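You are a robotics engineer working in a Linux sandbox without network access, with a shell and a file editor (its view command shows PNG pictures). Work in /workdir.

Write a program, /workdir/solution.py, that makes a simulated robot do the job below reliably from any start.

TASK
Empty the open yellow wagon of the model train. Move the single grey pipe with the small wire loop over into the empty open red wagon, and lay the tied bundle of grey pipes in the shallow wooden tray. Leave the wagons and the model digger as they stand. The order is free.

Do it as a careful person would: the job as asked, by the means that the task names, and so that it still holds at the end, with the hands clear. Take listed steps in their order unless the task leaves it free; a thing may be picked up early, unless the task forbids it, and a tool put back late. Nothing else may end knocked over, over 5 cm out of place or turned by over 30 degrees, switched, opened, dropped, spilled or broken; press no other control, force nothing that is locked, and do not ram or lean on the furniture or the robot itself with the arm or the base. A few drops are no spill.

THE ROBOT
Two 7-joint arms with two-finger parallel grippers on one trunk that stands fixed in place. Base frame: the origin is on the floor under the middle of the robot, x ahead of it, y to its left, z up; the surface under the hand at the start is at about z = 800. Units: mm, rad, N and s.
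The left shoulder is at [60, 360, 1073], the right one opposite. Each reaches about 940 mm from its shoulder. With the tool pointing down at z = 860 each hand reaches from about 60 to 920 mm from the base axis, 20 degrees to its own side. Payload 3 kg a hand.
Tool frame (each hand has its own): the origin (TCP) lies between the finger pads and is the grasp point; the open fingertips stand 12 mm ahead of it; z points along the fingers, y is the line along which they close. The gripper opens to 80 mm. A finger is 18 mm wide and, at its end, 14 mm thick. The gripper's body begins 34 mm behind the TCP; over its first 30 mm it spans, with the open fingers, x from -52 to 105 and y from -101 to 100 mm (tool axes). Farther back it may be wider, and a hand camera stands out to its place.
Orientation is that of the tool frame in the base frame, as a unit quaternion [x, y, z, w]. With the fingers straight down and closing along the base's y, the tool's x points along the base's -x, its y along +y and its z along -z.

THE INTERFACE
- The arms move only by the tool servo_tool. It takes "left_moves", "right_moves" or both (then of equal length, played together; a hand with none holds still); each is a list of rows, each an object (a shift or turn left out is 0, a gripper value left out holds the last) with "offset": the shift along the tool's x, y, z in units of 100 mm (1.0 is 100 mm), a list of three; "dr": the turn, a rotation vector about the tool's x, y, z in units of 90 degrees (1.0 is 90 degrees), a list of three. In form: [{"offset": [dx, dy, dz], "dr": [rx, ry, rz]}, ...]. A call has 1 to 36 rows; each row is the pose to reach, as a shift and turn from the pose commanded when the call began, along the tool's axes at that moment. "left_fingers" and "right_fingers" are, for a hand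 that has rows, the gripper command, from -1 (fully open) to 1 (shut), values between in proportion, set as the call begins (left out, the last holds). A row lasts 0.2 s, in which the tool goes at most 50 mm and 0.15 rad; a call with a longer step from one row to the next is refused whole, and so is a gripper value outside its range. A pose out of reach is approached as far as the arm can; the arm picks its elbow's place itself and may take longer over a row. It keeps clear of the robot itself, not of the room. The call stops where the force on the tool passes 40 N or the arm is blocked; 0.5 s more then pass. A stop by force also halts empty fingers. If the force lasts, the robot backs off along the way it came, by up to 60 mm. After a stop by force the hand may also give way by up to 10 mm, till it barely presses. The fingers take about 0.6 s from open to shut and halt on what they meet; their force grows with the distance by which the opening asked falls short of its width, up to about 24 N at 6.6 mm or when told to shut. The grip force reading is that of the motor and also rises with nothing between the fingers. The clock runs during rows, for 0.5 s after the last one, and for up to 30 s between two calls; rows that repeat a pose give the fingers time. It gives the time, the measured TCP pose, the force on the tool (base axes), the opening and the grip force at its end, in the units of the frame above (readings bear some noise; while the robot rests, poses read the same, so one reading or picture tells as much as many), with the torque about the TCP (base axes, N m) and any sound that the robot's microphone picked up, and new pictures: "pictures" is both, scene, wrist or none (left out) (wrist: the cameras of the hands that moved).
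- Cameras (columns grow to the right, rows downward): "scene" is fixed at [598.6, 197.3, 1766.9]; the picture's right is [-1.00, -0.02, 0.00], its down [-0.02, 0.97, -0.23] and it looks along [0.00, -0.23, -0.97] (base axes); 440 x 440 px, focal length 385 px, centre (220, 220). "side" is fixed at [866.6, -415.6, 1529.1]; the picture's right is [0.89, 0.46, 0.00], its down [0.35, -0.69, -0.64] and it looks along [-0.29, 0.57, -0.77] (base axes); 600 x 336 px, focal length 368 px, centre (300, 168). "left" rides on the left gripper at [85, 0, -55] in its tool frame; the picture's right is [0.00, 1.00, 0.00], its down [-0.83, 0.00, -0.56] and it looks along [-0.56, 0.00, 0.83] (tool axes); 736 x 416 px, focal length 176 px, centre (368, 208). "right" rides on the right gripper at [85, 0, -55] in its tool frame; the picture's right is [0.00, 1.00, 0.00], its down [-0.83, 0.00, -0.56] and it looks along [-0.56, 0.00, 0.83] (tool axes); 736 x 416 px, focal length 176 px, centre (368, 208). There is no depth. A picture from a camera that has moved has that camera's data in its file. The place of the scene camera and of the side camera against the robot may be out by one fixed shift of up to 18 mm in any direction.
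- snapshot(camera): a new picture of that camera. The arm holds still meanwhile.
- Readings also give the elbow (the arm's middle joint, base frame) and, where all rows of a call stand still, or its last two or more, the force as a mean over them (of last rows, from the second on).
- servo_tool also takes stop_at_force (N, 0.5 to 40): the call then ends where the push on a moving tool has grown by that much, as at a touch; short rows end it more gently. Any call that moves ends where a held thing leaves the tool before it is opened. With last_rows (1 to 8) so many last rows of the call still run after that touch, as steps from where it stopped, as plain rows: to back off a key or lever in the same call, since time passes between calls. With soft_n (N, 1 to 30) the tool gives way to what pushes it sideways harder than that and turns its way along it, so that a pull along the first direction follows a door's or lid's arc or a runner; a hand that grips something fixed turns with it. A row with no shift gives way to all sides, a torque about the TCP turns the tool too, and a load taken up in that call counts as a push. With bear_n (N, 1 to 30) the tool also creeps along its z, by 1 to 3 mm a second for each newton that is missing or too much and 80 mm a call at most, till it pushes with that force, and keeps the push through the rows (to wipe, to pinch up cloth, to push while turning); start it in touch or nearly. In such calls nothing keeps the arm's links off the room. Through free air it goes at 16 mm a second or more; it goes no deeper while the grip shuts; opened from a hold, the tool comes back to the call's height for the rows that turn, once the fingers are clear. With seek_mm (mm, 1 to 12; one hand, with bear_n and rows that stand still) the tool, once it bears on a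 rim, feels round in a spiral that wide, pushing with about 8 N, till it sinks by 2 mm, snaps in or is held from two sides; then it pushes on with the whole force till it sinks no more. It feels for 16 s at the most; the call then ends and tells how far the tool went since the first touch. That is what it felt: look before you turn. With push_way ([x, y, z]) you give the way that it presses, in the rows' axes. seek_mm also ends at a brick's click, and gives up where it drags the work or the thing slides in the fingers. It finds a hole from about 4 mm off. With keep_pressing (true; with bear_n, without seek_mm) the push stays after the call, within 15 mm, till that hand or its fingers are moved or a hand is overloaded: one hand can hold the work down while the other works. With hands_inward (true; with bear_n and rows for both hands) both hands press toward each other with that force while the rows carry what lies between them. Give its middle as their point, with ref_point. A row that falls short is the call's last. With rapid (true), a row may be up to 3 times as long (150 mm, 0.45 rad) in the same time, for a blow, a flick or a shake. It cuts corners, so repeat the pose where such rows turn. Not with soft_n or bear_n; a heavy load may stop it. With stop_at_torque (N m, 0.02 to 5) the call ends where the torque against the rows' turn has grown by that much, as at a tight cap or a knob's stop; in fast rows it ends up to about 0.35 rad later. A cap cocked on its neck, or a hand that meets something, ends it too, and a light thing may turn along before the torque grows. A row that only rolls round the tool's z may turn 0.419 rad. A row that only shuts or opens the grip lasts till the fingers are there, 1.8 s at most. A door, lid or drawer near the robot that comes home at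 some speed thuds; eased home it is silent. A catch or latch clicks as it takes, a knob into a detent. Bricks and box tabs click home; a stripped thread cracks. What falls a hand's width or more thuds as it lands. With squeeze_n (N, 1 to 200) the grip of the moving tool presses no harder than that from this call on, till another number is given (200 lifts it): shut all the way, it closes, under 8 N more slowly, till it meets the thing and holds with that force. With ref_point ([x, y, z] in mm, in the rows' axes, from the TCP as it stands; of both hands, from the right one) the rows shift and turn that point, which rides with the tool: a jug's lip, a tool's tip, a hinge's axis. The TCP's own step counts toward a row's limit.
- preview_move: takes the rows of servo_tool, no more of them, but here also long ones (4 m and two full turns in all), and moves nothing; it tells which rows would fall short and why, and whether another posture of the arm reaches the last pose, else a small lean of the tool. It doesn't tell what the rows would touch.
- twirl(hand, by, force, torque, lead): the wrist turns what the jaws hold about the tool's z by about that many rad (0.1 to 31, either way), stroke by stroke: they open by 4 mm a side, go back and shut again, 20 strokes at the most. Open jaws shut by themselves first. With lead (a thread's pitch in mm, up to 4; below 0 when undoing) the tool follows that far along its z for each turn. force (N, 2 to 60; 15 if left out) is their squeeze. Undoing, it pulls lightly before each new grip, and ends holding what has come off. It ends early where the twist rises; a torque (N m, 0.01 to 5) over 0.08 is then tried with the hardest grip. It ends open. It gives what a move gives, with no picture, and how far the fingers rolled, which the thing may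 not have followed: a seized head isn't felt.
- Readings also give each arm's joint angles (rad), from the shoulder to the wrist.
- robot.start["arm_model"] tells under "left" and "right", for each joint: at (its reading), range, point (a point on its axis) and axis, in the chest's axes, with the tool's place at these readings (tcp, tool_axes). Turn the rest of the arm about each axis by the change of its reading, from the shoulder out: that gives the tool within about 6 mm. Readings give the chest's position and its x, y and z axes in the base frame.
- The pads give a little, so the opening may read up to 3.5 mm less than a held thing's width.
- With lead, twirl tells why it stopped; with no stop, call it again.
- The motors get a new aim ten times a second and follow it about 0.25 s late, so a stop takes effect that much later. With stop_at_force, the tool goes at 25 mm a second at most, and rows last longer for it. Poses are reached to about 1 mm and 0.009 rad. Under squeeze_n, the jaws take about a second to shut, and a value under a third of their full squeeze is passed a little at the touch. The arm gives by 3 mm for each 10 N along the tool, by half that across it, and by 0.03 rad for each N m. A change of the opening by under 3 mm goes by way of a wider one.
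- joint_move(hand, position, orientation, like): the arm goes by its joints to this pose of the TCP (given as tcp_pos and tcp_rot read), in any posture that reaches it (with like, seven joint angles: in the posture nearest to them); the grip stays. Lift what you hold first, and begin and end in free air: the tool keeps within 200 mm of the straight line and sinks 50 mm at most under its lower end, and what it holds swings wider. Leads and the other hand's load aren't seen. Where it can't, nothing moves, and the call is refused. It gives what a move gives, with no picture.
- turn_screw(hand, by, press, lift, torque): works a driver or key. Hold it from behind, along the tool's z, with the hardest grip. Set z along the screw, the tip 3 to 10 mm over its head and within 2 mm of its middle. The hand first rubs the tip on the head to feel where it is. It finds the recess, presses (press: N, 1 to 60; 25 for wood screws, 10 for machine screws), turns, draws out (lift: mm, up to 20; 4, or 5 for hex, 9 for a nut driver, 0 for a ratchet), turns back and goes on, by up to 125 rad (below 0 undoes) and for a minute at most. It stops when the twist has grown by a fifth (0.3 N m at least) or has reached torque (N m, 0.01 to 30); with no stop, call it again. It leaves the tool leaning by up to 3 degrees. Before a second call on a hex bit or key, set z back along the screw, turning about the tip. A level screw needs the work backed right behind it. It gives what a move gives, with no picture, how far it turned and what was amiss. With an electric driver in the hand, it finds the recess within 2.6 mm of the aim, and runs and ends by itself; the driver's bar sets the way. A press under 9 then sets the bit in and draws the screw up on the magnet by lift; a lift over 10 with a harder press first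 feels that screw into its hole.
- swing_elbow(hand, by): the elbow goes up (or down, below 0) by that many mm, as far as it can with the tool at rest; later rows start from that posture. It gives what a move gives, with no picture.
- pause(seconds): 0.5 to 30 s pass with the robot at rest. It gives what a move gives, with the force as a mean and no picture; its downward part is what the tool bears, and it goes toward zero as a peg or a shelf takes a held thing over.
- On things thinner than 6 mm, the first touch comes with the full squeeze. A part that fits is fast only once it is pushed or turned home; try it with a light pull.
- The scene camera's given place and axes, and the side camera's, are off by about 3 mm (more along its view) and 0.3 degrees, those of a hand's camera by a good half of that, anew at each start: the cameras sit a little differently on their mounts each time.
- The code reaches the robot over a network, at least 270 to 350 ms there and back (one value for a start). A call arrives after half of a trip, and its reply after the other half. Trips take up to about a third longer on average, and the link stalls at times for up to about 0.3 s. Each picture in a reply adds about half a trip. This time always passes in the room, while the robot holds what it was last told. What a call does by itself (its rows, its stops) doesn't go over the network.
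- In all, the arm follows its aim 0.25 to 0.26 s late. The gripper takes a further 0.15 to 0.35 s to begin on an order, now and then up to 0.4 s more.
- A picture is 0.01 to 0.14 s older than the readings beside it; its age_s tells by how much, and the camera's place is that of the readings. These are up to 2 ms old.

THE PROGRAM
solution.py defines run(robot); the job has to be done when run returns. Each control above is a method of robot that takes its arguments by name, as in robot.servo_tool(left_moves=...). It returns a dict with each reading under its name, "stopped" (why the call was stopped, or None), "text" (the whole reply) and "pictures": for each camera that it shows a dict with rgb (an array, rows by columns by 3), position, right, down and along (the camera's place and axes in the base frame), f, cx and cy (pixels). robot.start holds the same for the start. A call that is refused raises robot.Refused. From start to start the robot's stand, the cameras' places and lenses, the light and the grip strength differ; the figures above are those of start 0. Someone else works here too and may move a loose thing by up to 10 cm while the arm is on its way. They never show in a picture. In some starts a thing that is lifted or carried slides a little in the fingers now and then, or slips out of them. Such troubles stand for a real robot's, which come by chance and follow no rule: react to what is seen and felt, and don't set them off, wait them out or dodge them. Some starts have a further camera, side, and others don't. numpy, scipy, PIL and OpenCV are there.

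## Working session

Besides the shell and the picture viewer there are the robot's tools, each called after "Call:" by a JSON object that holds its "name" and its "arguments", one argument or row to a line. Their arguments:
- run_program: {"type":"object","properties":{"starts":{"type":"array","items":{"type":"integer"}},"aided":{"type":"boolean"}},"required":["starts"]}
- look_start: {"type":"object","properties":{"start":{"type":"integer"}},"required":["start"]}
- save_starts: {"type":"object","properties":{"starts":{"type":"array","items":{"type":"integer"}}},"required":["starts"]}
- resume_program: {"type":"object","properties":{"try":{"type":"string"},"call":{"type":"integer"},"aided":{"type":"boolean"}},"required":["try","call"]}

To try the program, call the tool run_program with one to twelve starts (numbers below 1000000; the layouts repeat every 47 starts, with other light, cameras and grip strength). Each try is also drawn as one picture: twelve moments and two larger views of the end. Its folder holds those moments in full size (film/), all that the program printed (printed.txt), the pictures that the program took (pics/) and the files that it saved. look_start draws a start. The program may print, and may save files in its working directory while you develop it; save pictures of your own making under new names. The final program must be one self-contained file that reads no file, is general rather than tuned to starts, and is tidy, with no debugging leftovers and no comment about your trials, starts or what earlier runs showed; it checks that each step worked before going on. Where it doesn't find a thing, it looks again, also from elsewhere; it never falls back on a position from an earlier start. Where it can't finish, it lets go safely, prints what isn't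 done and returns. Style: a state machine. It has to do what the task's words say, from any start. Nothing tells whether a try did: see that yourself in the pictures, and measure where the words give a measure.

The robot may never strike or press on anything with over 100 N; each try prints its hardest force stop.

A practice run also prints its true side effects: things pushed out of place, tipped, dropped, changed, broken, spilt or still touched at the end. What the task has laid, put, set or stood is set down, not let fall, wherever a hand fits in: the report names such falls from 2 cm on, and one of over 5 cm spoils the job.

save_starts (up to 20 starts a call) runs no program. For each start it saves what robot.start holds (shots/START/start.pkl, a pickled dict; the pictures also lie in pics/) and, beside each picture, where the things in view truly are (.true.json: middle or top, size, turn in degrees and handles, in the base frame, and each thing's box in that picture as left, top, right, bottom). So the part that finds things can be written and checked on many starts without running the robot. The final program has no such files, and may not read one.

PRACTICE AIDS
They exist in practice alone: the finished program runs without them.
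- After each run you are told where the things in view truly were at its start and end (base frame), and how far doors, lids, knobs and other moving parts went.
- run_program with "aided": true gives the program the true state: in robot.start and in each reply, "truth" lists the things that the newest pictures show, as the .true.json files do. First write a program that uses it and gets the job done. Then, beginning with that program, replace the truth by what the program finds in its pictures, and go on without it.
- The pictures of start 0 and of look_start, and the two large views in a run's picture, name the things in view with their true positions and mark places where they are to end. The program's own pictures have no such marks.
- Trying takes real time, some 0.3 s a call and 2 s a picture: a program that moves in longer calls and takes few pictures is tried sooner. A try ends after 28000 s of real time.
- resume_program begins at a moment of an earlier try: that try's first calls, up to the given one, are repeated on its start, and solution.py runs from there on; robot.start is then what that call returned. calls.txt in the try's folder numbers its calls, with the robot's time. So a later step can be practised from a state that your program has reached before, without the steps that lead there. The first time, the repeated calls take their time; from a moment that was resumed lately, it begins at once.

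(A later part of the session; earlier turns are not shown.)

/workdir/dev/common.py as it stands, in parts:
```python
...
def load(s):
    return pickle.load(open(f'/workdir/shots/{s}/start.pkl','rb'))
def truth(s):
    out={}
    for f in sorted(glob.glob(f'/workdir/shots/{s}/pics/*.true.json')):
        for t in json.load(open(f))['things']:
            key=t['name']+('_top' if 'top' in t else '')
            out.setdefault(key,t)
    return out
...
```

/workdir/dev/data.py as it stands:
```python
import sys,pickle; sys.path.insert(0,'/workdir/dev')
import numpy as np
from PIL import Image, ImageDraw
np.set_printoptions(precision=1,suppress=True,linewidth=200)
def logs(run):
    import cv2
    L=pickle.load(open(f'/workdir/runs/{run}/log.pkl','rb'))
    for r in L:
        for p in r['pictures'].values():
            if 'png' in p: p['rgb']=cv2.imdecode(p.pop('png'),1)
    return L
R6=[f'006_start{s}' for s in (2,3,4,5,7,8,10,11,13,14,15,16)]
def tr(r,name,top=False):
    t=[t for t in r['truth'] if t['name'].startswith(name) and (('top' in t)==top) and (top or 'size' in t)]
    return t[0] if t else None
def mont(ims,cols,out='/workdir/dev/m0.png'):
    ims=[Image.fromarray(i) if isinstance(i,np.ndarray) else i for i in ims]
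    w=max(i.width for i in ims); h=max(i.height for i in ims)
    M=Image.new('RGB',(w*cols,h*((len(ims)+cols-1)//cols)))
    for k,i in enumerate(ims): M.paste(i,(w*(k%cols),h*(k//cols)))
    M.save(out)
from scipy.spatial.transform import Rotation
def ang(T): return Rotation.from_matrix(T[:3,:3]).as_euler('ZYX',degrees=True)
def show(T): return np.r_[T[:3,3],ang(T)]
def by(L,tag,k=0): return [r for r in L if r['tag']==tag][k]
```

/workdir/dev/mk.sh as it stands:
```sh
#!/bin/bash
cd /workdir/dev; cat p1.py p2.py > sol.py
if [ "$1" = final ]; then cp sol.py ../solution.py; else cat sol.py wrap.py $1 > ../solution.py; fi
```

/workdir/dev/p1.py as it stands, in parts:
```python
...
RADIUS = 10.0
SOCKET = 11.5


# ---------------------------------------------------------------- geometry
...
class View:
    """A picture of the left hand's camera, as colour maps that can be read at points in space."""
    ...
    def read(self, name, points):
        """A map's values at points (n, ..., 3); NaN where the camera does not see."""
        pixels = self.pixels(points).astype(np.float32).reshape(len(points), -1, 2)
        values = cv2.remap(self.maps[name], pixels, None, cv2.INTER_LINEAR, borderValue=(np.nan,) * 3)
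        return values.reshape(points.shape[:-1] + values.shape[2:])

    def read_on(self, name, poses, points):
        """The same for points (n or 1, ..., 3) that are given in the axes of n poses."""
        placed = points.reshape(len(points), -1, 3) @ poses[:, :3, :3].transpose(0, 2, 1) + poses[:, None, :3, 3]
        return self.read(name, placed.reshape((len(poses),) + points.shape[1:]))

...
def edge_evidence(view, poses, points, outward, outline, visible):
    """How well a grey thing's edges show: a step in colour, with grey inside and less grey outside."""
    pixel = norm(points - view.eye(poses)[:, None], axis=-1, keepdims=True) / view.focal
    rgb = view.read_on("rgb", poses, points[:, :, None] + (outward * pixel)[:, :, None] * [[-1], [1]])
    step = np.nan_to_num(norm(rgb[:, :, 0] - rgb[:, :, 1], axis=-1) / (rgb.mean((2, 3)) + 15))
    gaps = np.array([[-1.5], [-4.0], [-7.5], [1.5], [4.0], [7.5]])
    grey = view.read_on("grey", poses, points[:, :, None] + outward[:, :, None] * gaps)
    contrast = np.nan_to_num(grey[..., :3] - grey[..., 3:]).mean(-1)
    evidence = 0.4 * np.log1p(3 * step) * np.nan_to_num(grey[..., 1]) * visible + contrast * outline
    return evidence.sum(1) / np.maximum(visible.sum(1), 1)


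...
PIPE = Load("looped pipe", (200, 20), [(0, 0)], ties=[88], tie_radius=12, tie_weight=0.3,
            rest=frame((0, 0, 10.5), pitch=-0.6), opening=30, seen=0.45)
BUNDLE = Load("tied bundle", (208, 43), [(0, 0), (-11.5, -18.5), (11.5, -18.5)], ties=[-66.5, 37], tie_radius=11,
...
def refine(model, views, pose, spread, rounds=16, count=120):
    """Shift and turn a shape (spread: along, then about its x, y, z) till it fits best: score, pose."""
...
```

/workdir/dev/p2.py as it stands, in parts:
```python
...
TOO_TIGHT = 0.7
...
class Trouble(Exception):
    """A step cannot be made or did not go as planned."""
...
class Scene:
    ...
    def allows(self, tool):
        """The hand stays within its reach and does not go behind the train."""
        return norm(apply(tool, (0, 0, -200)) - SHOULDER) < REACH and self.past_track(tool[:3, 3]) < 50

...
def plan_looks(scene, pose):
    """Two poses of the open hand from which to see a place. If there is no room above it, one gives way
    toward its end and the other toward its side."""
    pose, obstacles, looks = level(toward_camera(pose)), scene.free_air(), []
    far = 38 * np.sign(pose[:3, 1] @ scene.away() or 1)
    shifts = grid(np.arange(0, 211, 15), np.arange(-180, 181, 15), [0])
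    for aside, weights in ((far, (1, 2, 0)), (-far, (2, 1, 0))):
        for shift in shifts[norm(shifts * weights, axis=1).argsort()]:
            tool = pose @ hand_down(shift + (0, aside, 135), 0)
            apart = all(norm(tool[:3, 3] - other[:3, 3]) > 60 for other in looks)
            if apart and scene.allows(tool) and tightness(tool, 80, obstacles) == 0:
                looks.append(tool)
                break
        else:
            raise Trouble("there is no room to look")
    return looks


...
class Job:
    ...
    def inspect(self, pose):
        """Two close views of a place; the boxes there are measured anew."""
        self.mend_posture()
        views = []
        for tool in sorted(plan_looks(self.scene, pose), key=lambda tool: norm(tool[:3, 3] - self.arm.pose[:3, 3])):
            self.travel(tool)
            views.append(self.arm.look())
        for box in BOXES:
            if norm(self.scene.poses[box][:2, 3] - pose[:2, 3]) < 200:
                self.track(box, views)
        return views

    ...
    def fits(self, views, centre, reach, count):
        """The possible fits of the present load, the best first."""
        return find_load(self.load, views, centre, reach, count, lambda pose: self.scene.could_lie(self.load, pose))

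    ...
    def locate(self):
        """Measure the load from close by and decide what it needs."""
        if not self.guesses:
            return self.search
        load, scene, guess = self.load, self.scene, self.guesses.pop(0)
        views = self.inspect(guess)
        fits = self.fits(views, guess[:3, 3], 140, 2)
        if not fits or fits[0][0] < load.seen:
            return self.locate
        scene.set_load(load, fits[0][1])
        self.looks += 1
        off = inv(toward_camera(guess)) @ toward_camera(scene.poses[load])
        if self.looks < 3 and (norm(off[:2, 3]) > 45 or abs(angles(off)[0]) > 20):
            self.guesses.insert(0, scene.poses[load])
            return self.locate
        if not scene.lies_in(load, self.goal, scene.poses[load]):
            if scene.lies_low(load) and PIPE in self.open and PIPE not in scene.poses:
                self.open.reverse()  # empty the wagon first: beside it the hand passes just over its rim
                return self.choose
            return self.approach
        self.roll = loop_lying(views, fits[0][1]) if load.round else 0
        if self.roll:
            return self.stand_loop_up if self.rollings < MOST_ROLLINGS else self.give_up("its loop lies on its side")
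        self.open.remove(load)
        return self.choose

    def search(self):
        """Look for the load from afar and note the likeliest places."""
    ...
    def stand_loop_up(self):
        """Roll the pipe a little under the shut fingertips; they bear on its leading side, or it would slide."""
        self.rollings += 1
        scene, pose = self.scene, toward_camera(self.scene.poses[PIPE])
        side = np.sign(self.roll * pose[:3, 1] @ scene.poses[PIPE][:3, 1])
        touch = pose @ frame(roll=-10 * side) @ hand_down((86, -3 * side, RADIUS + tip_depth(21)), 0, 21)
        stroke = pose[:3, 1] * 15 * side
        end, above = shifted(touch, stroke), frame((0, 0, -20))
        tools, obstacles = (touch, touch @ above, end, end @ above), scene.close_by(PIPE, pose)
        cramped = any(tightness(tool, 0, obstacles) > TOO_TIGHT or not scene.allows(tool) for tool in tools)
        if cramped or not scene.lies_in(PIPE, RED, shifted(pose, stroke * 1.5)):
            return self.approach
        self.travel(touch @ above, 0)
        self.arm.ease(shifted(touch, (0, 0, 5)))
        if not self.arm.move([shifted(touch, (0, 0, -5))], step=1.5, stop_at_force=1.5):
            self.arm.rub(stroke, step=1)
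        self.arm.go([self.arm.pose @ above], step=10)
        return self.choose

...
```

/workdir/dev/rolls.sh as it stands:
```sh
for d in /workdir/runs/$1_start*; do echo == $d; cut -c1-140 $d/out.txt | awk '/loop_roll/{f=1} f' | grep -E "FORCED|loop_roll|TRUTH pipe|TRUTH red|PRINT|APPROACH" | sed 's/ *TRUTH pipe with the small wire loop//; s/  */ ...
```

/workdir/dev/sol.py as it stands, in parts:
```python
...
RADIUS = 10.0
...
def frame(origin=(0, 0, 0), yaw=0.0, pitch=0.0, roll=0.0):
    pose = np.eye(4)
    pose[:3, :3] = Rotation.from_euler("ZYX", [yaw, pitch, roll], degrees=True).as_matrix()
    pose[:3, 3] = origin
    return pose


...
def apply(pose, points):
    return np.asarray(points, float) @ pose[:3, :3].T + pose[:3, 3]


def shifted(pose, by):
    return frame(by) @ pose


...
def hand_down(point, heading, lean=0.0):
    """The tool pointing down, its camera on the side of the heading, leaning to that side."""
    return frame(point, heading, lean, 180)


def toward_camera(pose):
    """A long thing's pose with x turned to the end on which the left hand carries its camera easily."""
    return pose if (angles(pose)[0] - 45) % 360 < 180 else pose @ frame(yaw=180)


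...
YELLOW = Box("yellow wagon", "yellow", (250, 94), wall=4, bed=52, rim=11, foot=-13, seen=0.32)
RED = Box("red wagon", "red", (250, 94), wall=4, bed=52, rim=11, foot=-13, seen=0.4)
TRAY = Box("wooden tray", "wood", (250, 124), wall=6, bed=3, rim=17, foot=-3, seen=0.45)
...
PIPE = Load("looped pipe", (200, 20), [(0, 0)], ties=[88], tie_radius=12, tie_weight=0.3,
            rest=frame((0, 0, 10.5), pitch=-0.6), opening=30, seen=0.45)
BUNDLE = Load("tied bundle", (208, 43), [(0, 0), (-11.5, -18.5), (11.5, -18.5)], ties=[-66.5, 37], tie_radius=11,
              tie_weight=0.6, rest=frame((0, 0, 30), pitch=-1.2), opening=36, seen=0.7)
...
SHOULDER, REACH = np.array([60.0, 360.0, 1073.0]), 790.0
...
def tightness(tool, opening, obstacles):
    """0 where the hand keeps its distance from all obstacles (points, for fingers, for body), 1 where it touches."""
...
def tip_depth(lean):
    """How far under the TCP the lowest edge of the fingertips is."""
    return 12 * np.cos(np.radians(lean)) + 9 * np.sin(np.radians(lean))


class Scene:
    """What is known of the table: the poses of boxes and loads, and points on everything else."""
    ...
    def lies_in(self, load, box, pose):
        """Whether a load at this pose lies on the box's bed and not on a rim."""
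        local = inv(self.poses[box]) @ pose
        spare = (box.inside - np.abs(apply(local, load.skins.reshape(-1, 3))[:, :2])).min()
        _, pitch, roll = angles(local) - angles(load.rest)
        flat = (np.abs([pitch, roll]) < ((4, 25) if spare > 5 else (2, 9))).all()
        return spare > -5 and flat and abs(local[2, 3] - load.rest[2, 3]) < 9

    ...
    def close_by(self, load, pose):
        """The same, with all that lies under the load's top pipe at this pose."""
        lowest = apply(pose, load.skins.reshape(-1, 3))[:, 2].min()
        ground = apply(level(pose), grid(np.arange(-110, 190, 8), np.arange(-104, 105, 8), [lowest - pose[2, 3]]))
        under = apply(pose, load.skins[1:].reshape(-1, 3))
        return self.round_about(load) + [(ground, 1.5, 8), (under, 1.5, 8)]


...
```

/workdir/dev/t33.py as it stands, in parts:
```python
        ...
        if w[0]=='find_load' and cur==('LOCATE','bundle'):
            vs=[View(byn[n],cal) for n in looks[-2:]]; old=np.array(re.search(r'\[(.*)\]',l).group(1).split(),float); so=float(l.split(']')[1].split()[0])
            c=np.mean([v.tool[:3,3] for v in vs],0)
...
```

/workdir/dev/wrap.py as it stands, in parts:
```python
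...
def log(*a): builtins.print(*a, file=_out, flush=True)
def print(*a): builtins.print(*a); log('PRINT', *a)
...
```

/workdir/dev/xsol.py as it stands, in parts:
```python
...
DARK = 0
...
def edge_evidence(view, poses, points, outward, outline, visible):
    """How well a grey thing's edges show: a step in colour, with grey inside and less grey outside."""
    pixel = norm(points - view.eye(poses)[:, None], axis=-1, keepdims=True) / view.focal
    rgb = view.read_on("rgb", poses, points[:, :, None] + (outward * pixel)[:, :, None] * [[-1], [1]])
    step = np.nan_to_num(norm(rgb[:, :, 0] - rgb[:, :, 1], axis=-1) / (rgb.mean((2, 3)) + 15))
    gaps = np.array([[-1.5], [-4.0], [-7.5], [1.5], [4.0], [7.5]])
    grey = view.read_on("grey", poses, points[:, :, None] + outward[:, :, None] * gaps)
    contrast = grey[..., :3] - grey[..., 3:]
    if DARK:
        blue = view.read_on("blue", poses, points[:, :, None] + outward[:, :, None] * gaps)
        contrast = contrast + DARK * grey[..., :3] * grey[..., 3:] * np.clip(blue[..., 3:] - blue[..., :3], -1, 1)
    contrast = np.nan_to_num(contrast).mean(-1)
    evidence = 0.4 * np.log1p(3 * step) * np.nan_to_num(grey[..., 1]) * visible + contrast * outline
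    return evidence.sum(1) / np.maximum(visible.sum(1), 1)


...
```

```bash
cd /workdir/dev; grep KNOWN ../runs/029_start60/out.txt | tail -3 | head -1; cat > t34.py <<'E'
from data import *
from sol import *
sc=Scene(); sc.cloud=np.load('../runs/029_start60/cloud.npy')
sc.poses={YELLOW:frame((744,178,852),-90),RED:frame((744,-126,852),-90),TRAY:frame((500,-150,803),-90),BUNDLE:frame((500,-150,833),-90)}
for x,y in ((746,-115),(740,-118),(738,-119),(730,-116),(722,-116),(715,-116)):
  for roll in (1,-1):
    sc.poses[PIPE]=frame((x,y,852),-90)@PIPE.rest
    pose=toward_camera(sc.poses[PIPE]); side=np.sign(roll*pose[:3,1]@sc.poses[PIPE][:3,1])
    touch = pose @ frame(roll=-10 * side) @ hand_down((86, -3 * side, RADIUS + tip_depth(21)), 0, 21)
    stroke = pose[:3, 1] * 15 * side
    end, above = shifted(touch, stroke), frame((0, 0, -20))
    ob=sc.close_by(PIPE,pose)
    print(x,y,roll,stroke,[[round(tightness(t,0,[o]),2) for o in ob[:2]]+[round(norm(apply(t,(0,0,-200))-SHOULDER))] for t in (touch,touch@above,end,end@above)],sc.lies_in(PIPE,RED,shifted(pose,stroke*1.5)))
E
python3 t34.py | sed 's/np.float64//g; s/[()]//g'
```

```text
   KNOWN yel[745.6 176.  -89.5] red[ 745.8 -126.5  -89.7] woo[ 502.1 -149.6  -89.9] tie[ 502.8 -149.7  833.   -89.9   -1.2    0. ] loo[ 739.4 -116.8  862.5  -89.7   -0.6    0. ]
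746 -115 1 [15.  0.  0.] [[0.0, 0.3, 786], [0.0, 0.0, 786], [0.01, 0.09, 799], [0.01, 0.0, 800]] True
746 -115 -1 [-15.  -0.  -0.] [[0.0, 0.36, 724], [0.0, 0.0, 718], [0.0, 0.15, 711], [0.0, 0.0, 705]] True
740 -118 1 [15.  0.  0.] [[0.0, 0.4, 781], [0.0, 0.0, 782], [0.0, 0.18, 795], [0.0, 0.0, 795]] True
740 -118 -1 [-15.  -0.  -0.] [[0.0, 0.28, 720], [0.0, 0.0, 714], [0.0, 0.07, 707], [0.0, 0.0, 701]] True
738 -119 1 [15.  0.  0.] [[0.0, 0.41, 780], [0.0, 0.0, 780], [0.0, 0.2, 794], [0.0, 0.0, 794]] True
738 -119 -1 [-15.  -0.  -0.] [[0.0, 0.24, 719], [0.0, 0.0, 713], [0.0, 0.03, 706], [0.0, 0.0, 700]] True
730 -116 1 [15.  0.  0.] [[0.0, 0.53, 771], [0.0, 0.0, 772], [0.0, 0.32, 785], [0.0, 0.0, 785]] True
730 -116 -1 [-15.  -0.  -0.] [[0.0, 0.13, 711], [0.0, 0.0, 704], [0.0, 0.0, 697], [0.0, 0.0, 691]] True
722 -116 1 [15.  0.  0.] [[0.0, 0.57, 764], [0.0, 0.0, 764], [0.0, 0.44, 778], [0.0, 0.0, 778]] True
722 -116 -1 [-15.  -0.  -0.] [[0.0, 0.02, 703], [0.0, 0.0, 697], [0.0, 0.0, 690], [0.0, 0.0, 684]] False
715 -116 1 [15.  0.  0.] [[0.0, 0.23, 758], [0.0, 0.0, 758], [0.0, 0.53, 771], [0.0, 0.0, 772]] True
715 -116 -1 [-15.  -0.  -0.] [[0.0, 0.0, 697], [0.0, 0.0, 691], [0.0, 0.0, 684], [0.0, 0.0, 678]] False
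```

```bash
cd /workdir/dev; sed -n '/DROP/,$p' ../runs/029_start56/out.txt | grep -E "find_load|PRINT|SEARCH|KNOWN" | sed 's/KNOWN.*loo/   loo/' | cut -c1-100 | sed 's/  */ /g' | uniq | sed -n 5,24p; cat inj2.py
```

```text
SEARCH looped pipe
 find_load [654.1 82.4 815.9 177.4 5.5 -0.1] 0.53 0.53 0.41 0.37 0.35 0.35 0.29 0.28 0.28 0.2
 find_load [635.9 154.5 826.9 -94.4 -15.2 0.8] 0.47 0.45 0.45 0.42 0.35 0.35
 loo[635.9 154.5 827.4 -94.4 -15.2 0.8]
 find_load [545.2 109.5 829.5 3.5 -10.4 -0.5] 0.28 0.28 0.27 0.26 0.24 0.24
 loo[635.9 154.5 827.4 -94.4 -15.2 0.8]
 find_load [662.4 446.9 826.3 89. -0.5 -0. ] 0.39 0.38 0.37 0.37 0.37
 loo[635.9 154.5 827.4 -94.4 -15.2 0.8]
SEARCH looped pipe
 find_load [ 694.6 -300.2 836.9 -76.6 17.1 1.9] 0.46 0.46 0.43 0.40 0.39 0.39 0.37 0.33 0.
 find_load [ 715.7 -476.4 866.2 -57.7 22.1 0.9] 0.47 0.31 0.29 0.27 0.26 0.24
 loo[ 715.7 -476.4 866.7 -57.7 22.1 0.9]
PRINT Trouble: there is no room to look.
 loo[ 715.7 -476.4 866.7 -57.7 22.1 0.9]
PRINT Trouble: there is no room to look.
 loo[ 715.7 -476.4 866.7 -57.7 22.1 0.9]
PRINT Trouble: there is no room to look.
 loo[ 715.7 -476.4 866.7 -57.7 22.1 0.9]
PRINT Trouble: there is no room to look.
 loo[ 715.7 -476.4 866.7 -57.7 22.1 0.9]
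import os
def prelude(job):
    """Dev only: roll the placed pipe on purpose."""
    start = int(os.getcwd().split('start')[-1])
    todo = [[1, 1, -1, -1, -1, -1, 1, 1], [-1, -1, 1, 1, 1, 1, -1, -1]][start % 2]
    real = loop_lying
    def fake(views, pose):
        real(views, pose); job.rollings = 0
        log('   FORCED', todo[:1])
        if todo: job.wanted = todo.pop(0); return 99
        return 0
    globals()['loop_lying'] = fake
    roll = Job.stand_loop_up
    def rolling(self):
        self.roll = self.wanted; return roll(self)
    Job.stand_loop_up = rolling
```

```bash
cd /workdir/dev; python3 - <<'E'
s=open('p2.py').read()
s=s.replace('''    """Two poses of the open hand from which to see a place. If there is no room above it, one gives way
    toward its end and the other toward its side."""''','''    """Two poses of the open hand from which to see a place, or none if it is out of reach. If there is no room
    above it, one gives way toward its end and the other toward its side."""''')
s=s.replace('''            raise Trouble("there is no room to look")
''','''            return []
''')
s=s.replace('''            if norm(self.scene.poses[box][:2, 3] - pose[:2, 3]) < 200:''','''            if views and norm(self.scene.poses[box][:2, 3] - pose[:2, 3]) < 200:''')
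s=s.replace('''        fits = self.fits(views, guess[:3, 3], 140, 2)
''','''        fits = views and self.fits(views, guess[:3, 3], 140, 2)
''')
s=s.replace('''        cramped = any(tightness(tool, 0, obstacles) > TOO_TIGHT or not scene.allows(tool) for tool in tools)
''','''        cramped = any(tightness(tool, 0, obstacles) > TOO_TIGHT for tool in tools) or not scene.allows(touch @ above)
''')
open('p2.py','w').write(s)
s=open('p1.py').read()
x=s.replace('''    contrast = np.nan_to_num(grey[..., :3] - grey[..., 3:]).mean(-1)
''','''    blue = view.read_on("blue", poses, points[:, :, None] + outward[:, :, None] * gaps)
    contrast = grey[..., :3] - grey[..., 3:] + DARK * grey[..., :3] * grey[..., 3:] * np.clip(blue[..., 3:] - blue[..., :3], -1, 1)
    contrast = np.nan_to_num(contrast).mean(-1)
''').replace('SOCKET = 11.5\n','SOCKET = 11.5\nDARK = 0\n')
open('xsol.py','w').write(x+open('p2.py').read())
E
cat > t35.py <<'E'
from data import *
import glob,os,re,cv2
cv2.setNumThreads(1)
import xsol; from xsol import *
rows=[]
for d in sorted(glob.glob('/workdir/runs/02[789]_start*')):
    run=os.path.basename(d); L=logs(run); byn={r['n']:r for r in L}; cal=View(L[0]).calibration; cur=None; looks=[]; truth=None
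    for l in open(d+'/out.txt').read().split('\n'):
        w=l.split()
        if not w: continue
        if w[0].isupper() and len(w[0])>3 and not l.startswith(' '): cur=(w[0],w[-1]); looks=[]
        if 'TRUTH pipe with' in l: truth=np.array(eval(re.search(r'\[.*\]',l).group(0)))
        if len(w)>1 and w[1]=='look': looks.append(int(w[0]))
        if w[0]=='find_load' and cur==('LOCATE','pipe') and truth[2]<850 and '[' in l:
            vs=[View(byn[n],cal) for n in looks[-2:]]; o=np.array(re.search(r'\[(.*)\]',l).group(1).split(),float); p=frame(o[:3],*o[3:])
            sc=[]
            for D in (0,1,2):
                xsol.DARK=D; sc.append(refine(PIPE,vs,p,(3,2,2,0,1,1),rounds=6)[0])
            rows.append((abs(o[0]-truth[0])<14 and abs(o[1]-truth[1])<25,*np.round(sc,2),round(o[4]),run[2:].replace('_start','.')))
for ok in (True,False):
    R=sorted([r[1:] for r in rows if r[0]==ok],reverse=not ok)[:16]; print(ok,len(R)); print(*[' '.join(map(str,r)) for r in R],sep=' | ')
E
python3 t35.py
```

```text
True 16
0.46 0.5 0.54 9 8.55 | 0.47 0.51 0.58 -6 8.55 | 0.47 0.52 0.58 -1 8.55 | 0.48 0.53 0.59 -3 8.55 | 0.48 0.55 0.61 -4 8.55 | 0.49 0.52 0.59 -6 8.55 | 0.49 0.54 0.6 -2 8.55 | 0.49 0.54 0.6 -1 8.55 | 0.5 0.54 0.59 -6 8.55 | 0.51 0.58 0.65 -2 8.55 | 0.53 0.64 0.73 -5 9.60 | 0.55 0.63 0.71 -1 8.52 | 0.56 0.65 0.75 -1 9.55 | 0.57 0.61 0.66 8 7.51 | 0.57 0.61 0.66 8 7.51 | 0.57 0.61 0.66 9 7.51
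False 16
0.75 0.84 0.94 -10 8.51 | 0.71 0.84 0.99 -10 8.51 | 0.69 0.81 0.98 -8 8.51 | 0.69 0.8 0.97 -6 8.51 | 0.68 0.81 0.98 -7 8.51 | 0.68 0.8 0.98 -7 8.51 | 0.68 0.78 0.94 -8 8.51 | 0.67 0.81 0.98 -6 8.51 | 0.67 0.53 0.66 -6 7.53 | 0.58 0.67 0.77 -7 8.51 | 0.58 0.55 0.55 25 8.51 | 0.58 0.52 0.49 -2 7.50 | 0.57 0.52 0.49 -1 7.52 | 0.53 0.59 0.69 -12 8.51 | 0.52 0.49 0.48 -1 8.51 | 0.5 0.51 0.58 -1 9.60
```

```bash
cd /workdir/dev; sed -i 's/opening=30, seen=0.45/opening=30, seen=0.5/' p1.py; cat > inj6.py <<'E'
import os
def prelude(job):
    """Dev only: roll the placed pipe onto its side toward the robot, then let the program mend it."""
    todo = [-1, -1]
    real = loop_lying
    def fake(views, pose):
        found = real(views, pose)
        if todo and not found:
            log('   FORCED'); job.rollings = 0
            return todo.pop(0) * np.sign(pose[0, 1])
        todo.clear()
        return found
    globals()['loop_lying'] = fake
E
./mk.sh inj6.py; python3 -c "import sol"
```

```text
(no output)
```

Call:
{"name": "run_program", "arguments": {
  "starts": [60,1,48],
  "aided": true
}}

```text
start 60: the program ran to its end; ended at 304 s after 137 calls; force stops 0; side effects: none; picture: runs/030_start60/film.png
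truly, at the start (base frame, mm): pipe with the small wire loop middle [763.0, 195.0, 871.0], turned -90.0 degrees; red wagon bed top [744.0, -126.0, 852.0], turned -90.0 degrees; tied bundle of pipes middle [727.0, 184.0, 872.0], turned -90.0 degrees; pipe tray top [500.0, -150.0, 803.0], turned -90.0 degrees; yellow wagon middle [744.0, 178.0, 840.0], turned -90.0 degrees; lifting hook middle [758.0, -107.0, 983.0], turned to -0.0 degrees (shut 0.0, open 70.0); bucket link middle [770.0, -109.0, 1012.0], turned to 0.0 degrees (shut 0.0, open 80.0); bucket rocker middle [782.0, -112.0, 1019.0], turned to -0.0 degrees (shut 0.0, open 80.0); digger coupler middle [777.0, -111.0, 996.0], turned to -0.0 degrees (shut 0.0, open 22.0); servo push rod middle [800.0, -132.0, 1043.0], turned to 0.0 degrees (shut 0.0, open 80.0); brown digger bucket middle [781.0, -112.0, 969.0], turned -117.0 degrees; pipe tray middle [500.0, -150.0, 810.0], turned -90.0 degrees; model yard hut middle [841.0, 214.0, 875.0], turned -90.0 degrees; servo horn middle [821.0, -136.0, 1061.0], turned to -0.0 degrees (shut 0.0, open 80.0); digger stick middle [821.0, -123.0, 1053.0], turned to -0.0 degrees (shut 0.0, open 28.0); yellow wagon first wheelset middle [744.0, 63.0, 823.0], turned to -0.0 degrees (shut 0.0, open 360.0)
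truly, at the end (base frame, mm): pipe with the small wire loop middle [731.0, -113.0, 869.0], turned -90.0 degrees; red wagon bed top [744.0, -126.0, 852.0], turned -90.0 degrees; tied bundle of pipes middle [501.0, -152.0, 824.0], turned -90.0 degrees; pipe tray top [500.0, -150.0, 803.0], turned -90.0 degrees; yellow wagon middle [744.0, 178.0, 840.0], turned -90.0 degrees; yellow wagon first wheelset middle [744.0, 62.0, 823.0], turned to 0.2 degrees (shut 0.0, open 360.0); yellow wagon coupling loop middle [744.0, 32.0, 833.0], turned to -0.0 degrees (shut 0.0, open 50.0); bucket link middle [770.0, -109.0, 1012.0], turned to 0.0 degrees (shut 0.0, open 80.0); pipe tray middle [500.0, -150.0, 810.0], turned -90.0 degrees; digger coupler middle [777.0, -111.0, 996.0], turned to -0.0 degrees (shut 0.0, open 22.0); bucket rocker middle [782.0, -112.0, 1019.0], turned to -0.0 degrees (shut 0.0, open 80.0); brown digger bucket middle [781.0, -112.0, 969.0], turned -117.0 degrees; red wagon fourth wheelset middle [744.0, -12.0, 823.0], turned to 0.7 degrees (shut 0.0, open 360.0)
truly, parts that move: lifting hook turns from 0 (shut) to 70 (open) degrees: -0 at the start, -0 to -0 on the way, -0 at the end; bucket link turns from 0 (shut) to 80 (open) degrees: 0 at the start, 0 to 0 on the way, 0 at the end; bucket rocker turns from 0 (shut) to 80 (open) degrees: -0 at the start, -0 to -0 on the way, -0 at the end; digger coupler turns from 0 (shut) to 22 (open) degrees: -0 at the start, -0 to -0 on the way, -0 at the end; servo push rod turns from 0 (shut) to 80 (open) degrees: 0 at the start, 0 to 0 on the way, 0 at the end; servo horn turns from 0 (shut) to 80 (open) degrees: -0 at the start, -0 to -0 on the way, -0 at the end; digger stick turns from 0 (shut) to 28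 (open) degrees: -0 at the start, -0 to -0 on the way, -0 at the end; yellow wagon first wheelset turns from 0 (shut) to 360 (open) degrees: -0 at the start, -0 to 0.2 on the way, 0.2 at the end

start 1: the program ran to its end; ended at 340 s after 152 calls; force stops 0; side effects: none; picture: runs/030_start1/film.png
truly, at the start (base frame, mm): pipe with the small wire loop middle [763.0, 195.0, 871.0], turned -90.0 degrees; red wagon bed top [744.0, -126.0, 852.0], turned -90.0 degrees; tied bundle of pipes middle [727.0, 183.0, 872.0], turned -90.0 degrees; pipe tray top [500.0, -150.0, 803.0], turned -90.0 degrees; bucket link middle [770.0, -110.0, 1012.0], turned to 0.0 degrees (shut 0.0, open 80.0); bucket rocker middle [782.0, -113.0, 1019.0], turned to -0.0 degrees (shut 0.0, open 80.0); digger coupler middle [777.0, -111.0, 996.0], turned to -0.0 degrees (shut 0.0, open 22.0); servo push rod middle [800.0, -132.0, 1043.0], turned to 0.0 degrees (shut 0.0, open 80.0); brown digger bucket middle [781.0, -113.0, 969.0], turned -117.0 degrees; pipe tray middle [500.0, -150.0, 810.0], turned -90.0 degrees; digger stick middle [821.0, -123.0, 1053.0], turned to -0.0 degrees (shut 0.0, open 28.0); red wagon first wheelset middle [744.0, -241.0, 823.0], turned to 0.0 degrees (shut 0.0, open 360.0); red wagon second wheelset middle [744.0, -188.0, 823.0], turned to 0.0 degrees (shut 0.0, open 360.0); red wagon middle [744.0, -125.0, 840.0], turned -90.0 degrees; digger boom middle [867.0, -134.0, 991.0], turned to 20.0 degrees (shut 0.0, open 24.0); red wagon third wheelset middle [744.0, -64.0, 823.0], turned to 0.0 degrees (shut 0.0, open 360.0)
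truly, at the end (base frame, mm): pipe with the small wire loop middle [730.0, -116.0, 869.0], turned -90.0 degrees; red wagon bed top [744.0, -127.0, 852.0], turned -90.0 degrees; tied bundle of pipes middle [502.0, -149.0, 824.0], turned -90.0 degrees; pipe tray top [500.0, -150.0, 803.0], turned -90.0 degrees; yellow wagon middle [744.0, 178.0, 840.0], turned -90.0 degrees; yellow wagon first wheelset middle [744.0, 62.0, 823.0], turned to 0.2 degrees (shut 0.0, open 360.0); yellow wagon third wheelset middle [744.0, 239.0, 823.0], turned to 0.1 degrees (shut 0.0, open 360.0); bucket link middle [770.0, -110.0, 1012.0], turned to 0.0 degrees (shut 0.0, open 80.0); pipe tray middle [500.0, -150.0, 810.0], turned -90.0 degrees; digger coupler middle [777.0, -111.0, 996.0], turned to -0.0 degrees (shut 0.0, open 22.0); bucket rocker middle [782.0, -113.0, 1019.0], turned to -0.0 degrees (shut 0.0, open 80.0); brown digger bucket middle [781.0, -113.0, 969.0], turned -117.0 degrees; red wagon fourth wheelset middle [744.0, -13.0, 823.0], turned to 2.0 degrees (shut 0.0, open 360.0)
truly, parts that move: bucket link turns from 0 (shut) to 80 (open) degrees: 0 at the start, 0 to 0 on the way, 0 at the end; bucket rocker turns from 0 (shut) to 80 (open) degrees: -0 at the start, -0 to -0 on the way, -0 at the end; digger coupler turns from 0 (shut) to 22 (open) degrees: -0 at the start, -0 to -0 on the way, -0 at the end; servo push rod turns from 0 (shut) to 80 (open) degrees: 0 at the start, 0 to 0 on the way, 0 at the end; digger stick turns from 0 (shut) to 28 (open) degrees: -0 at the start, -0 to -0 on the way, -0 at the end; red wagon first wheelset turns from 0 (shut) to 360 (open) degrees: 0 at the start, 0 to 2 on the way, 2 at the end; red wagon second wheelset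 turns from 0 (shut) to 360 (open) degrees: 0 at the start, 0 to 2 on the way, 2 at the end; digger boom turns from 0 (shut) to 24 (open) degrees: 20 at the start, 20 to 20 on the way, 20 at the end
Trouble: the tied bundle slipped out of the fingers.

start 48: the program ran to its end; ended at 352 s after 152 calls; force stops 0; side effects: none; picture: runs/030_start48/film.png
truly, at the start (base frame, mm): pipe with the small wire loop middle [763.0, 195.0, 871.0], turned -90.0 degrees; red wagon bed top [744.0, -126.0, 852.0], turned -90.0 degrees; tied bundle of pipes middle [727.0, 183.0, 872.0], turned -90.0 degrees; pipe tray top [500.0, -150.0, 803.0], turned -90.0 degrees; pipe tray middle [500.0, -150.0, 810.0], turned -90.0 degrees; bucket link middle [770.0, -110.0, 1012.0], turned to 0.0 degrees (shut 0.0, open 80.0); digger coupler middle [777.0, -111.0, 996.0], turned to -0.0 degrees (shut 0.0, open 22.0); bucket rocker middle [782.0, -113.0, 1019.0], turned to -0.0 degrees (shut 0.0, open 80.0); brown digger bucket middle [781.0, -113.0, 969.0], turned -117.0 degrees; servo push rod middle [800.0, -132.0, 1043.0], turned to 0.0 degrees (shut 0.0, open 80.0); digger stick middle [821.0, -123.0, 1053.0], turned to -0.0 degrees (shut 0.0, open 28.0); yellow wagon middle [744.0, 178.0, 840.0], turned -90.0 degrees; red wagon middle [744.0, -125.0, 840.0], turned -90.0 degrees; red wagon second wheelset middle [744.0, -188.0, 823.0], turned to 0.0 degrees (shut 0.0, open 360.0); red wagon coupling loop middle [744.0, -272.0, 833.0], turned to -0.0 degrees (shut 0.0, open 50.0); yellow wagon third wheelset middle [744.0, 239.0, 823.0], turned to -0.0 degrees (shut 0.0, open 360.0)
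truly, at the end (base frame, mm): pipe with the small wire loop middle [739.0, -113.0, 869.0], turned -90.0 degrees; red wagon bed top [744.0, -127.0, 852.0], turned -90.0 degrees; tied bundle of pipes middle [496.0, -151.0, 820.0], turned -89.0 degrees; pipe tray top [500.0, -150.0, 803.0], turned -90.0 degrees; yellow wagon middle [744.0, 178.0, 840.0], turned -90.0 degrees; yellow wagon first wheelset middle [744.0, 63.0, 823.0], turned to -1.2 degrees (shut 0.0, open 360.0); yellow wagon coupling loop middle [744.0, 32.0, 833.0], turned to -0.0 degrees (shut 0.0, open 50.0); yellow wagon third wheelset middle [744.0, 239.0, 823.0], turned to -1.5 degrees (shut 0.0, open 360.0); lifting hook middle [758.0, -107.0, 983.0], turned to -0.0 degrees (shut 0.0, open 70.0); bucket link middle [770.0, -110.0, 1012.0], turned to 0.0 degrees (shut 0.0, open 80.0); pipe tray middle [500.0, -150.0, 810.0], turned -90.0 degrees; digger coupler middle [777.0, -111.0, 996.0], turned to -0.0 degrees (shut 0.0, open 22.0); bucket rocker middle [782.0, -113.0, 1019.0], turned to -0.0 degrees (shut 0.0, open 80.0); brown digger bucket middle [781.0, -113.0, 969.0], turned -117.0 degrees; red wagon fourth wheelset middle [744.0, -13.0, 823.0], turned to 2.3 degrees (shut 0.0, open 360.0)
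truly, parts that move: bucket link turns from 0 (shut) to 80 (open) degrees: 0 at the start, 0 to 0 on the way, 0 at the end; digger coupler turns from 0 (shut) to 22 (open) degrees: -0 at the start, -0 to -0 on the way, -0 at the end; bucket rocker turns from 0 (shut) to 80 (open) degrees: -0 at the start, -0 to -0 on the way, -0 at the end; servo push rod turns from 0 (shut) to 80 (open) degrees: 0 at the start, 0 to 0 on the way, 0 at the end; digger stick turns from 0 (shut) to 28 (open) degrees: -0 at the start, -0 to -0 on the way, -0 at the end; red wagon second wheelset turns from 0 (shut) to 360 (open) degrees: 0 at the start, 0 to 3.8 on the way, 2.3 at the end; red wagon coupling loop turns from 0 (shut) to 50 (open) degrees: -0 at the start, -0 to -0 on the way, -0 at the end; yellow wagon third wheelset turns from 0 (shut) to 360 (open) degrees: -0 at the start, -1.5 to -0 on the way, -1.5 at the end
Trouble: the tied bundle slipped out of the fingers.
```

```bash
cd /workdir/dev; python3 summ.py 030 | grep -v load; for s in 60 1 48; do echo == $s; sed -n '/FORCED/,$p' ../runs/030_start$s/out.txt | grep -E "TRUTH pipe|loop_roll|FORCED|STAND|GRIP|short|reach" | sed 's/TRUTH pipe with the small wire loop//; s/loop_lying//; s/STAND_LOOP_UP looped pipe/ROLL/' | cut -c1-60 | sed 's/  */ /g' | tr '\n' ';' | cut -c1-900; echo; done
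```

```text
030_start1 Su Sc |b: L A G c REC L A G c9 D L |p: L A G c7 D L ROLL L ROLL A G c2 D L |b: L W 
030_start48 Su Sc |b: L A G c2 REC L |p: L A G c7 D L ROLL L ROLL A G c2 D L |b: L A G c8 D L |p: L W 
030_start60 Su Sc |b: L A G c9 D L |p: L A G c7 D L ROLL L ROLL A G c2 D L |b: L W 
== 60
 FORCED;ROLL; [722.0, -118.0, 869.0] -90.0 47; [726.0, -117.0, 869.0] -90.0 36; loop_roll 0; FORCED;ROLL;GRIP looped pipe; [728.0, -117.0, 901.0] -91.0 36; [731.0, -110.0, 903.0] -91.0 37; [732.0, -112.0, 883.0] -90.0 37; [732.0, -112.0, 869.0] -90.0 37; loop_roll 0;

== 1
 FORCED;ROLL; [720.0, -117.0, 869.0] -91.0 44; [722.0, -116.0, 869.0] -91.0 36; loop_roll 0; FORCED;ROLL;GRIP looped pipe; [725.0, -116.0, 869.0] -93.0 36; [729.0, -116.0, 869.0] -91.0 38; [728.0, -116.0, 903.0] -91.0 38; [730.0, -114.0, 903.0] -90.0 38; [729.0, -114.0, 883.0] -91.0 38; [729.0, -116.0, 869.0] -90.0 38; [730.0, -116.0, 869.0] -90.0 36; loop_roll 0;

== 48
 FORCED;ROLL; [717.0, -116.0, 868.0] -90.0 48; [721.0, -116.0, 869.0] -90.0 36; loop_roll 0; FORCED;ROLL;GRIP looped pipe; [725.0, -116.0, 869.0] -93.0 36; [733.0, -116.0, 869.0] -90.0 36; [733.0, -116.0, 903.0] -90.0 36; [739.0, -113.0, 902.0] -90.0 36; [740.0, -112.0, 882.0] -90.0 36; [739.0, -113.0, 869.0] -90.0 36; loop_roll 0;GRIP tied bundle; loop_roll 0;
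```

```bash
cd /workdir; ls; ls dev; cat dev/mk.sh; wc -l dev/p1.py dev/p2.py; cat dev/inj2.py
```

```text
dev
pics
runs
shots
solution.py
start0
a.txt
aided1.py
aided2_body.py
b.txt
base.py
c.txt
cloud0.pkl
colstat.py
common.py
d.txt
data.py
dump.py
ev.py
inj.py
inj2.py
inj3.py
inj4.py
inj5.py
inj6.py
m0.png
m1.png
m2.png
mk.sh
mkset.py
mont.py
p1.py
p1_v26.py
p2.py
p2_before_pull.py
p2_v26.py
pipeset.pkl
roll_body.py
rolls.sh
see.py
sol.py
st.py
stereo_body.py
summ.py
t1.py
t10.py
t11.py
t12.py
t13.py
t14.py
t15.py
t16.py
t17.py
t18.py
t19.py
t2.py
t20.py
t21.py
t22.py
t23.py
t24.py
t25.py
t26.py
t27.py
t28.py
t29.py
t3.py
t30.py
t31.py
t32.py
t33.py
t34.py
t35.py
t4.py
t5.py
t6.py
t7.py
t8.py
t9.py
vis.py
wrap.py
x1.py
xsol.py
z.png
#!/bin/bash
cd /workdir/dev; cat p1.py p2.py > sol.py
if [ "$1" = final ]; then cp sol.py ../solution.py; else cat sol.py wrap.py $1 > ../solution.py; fi
  404 dev/p1.py
  637 dev/p2.py
 1041 total
import os
def prelude(job):
    """Dev only: roll the placed pipe on purpose."""
    start = int(os.getcwd().split('start')[-1])
    todo = [[1, 1, -1, -1, -1, -1, 1, 1], [-1, -1, 1, 1, 1, 1, -1, -1]][start % 2]
    real = loop_lying
    def fake(views, pose):
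        real(views, pose); job.rollings = 0
        log('   FORCED', todo[:1])
        if todo: job.wanted = todo.pop(0); return 99
        return 0
    globals()['loop_lying'] = fake
    roll = Job.stand_loop_up
    def rolling(self):
        self.roll = self.wanted; return roll(self)
    Job.stand_loop_up = rolling
```

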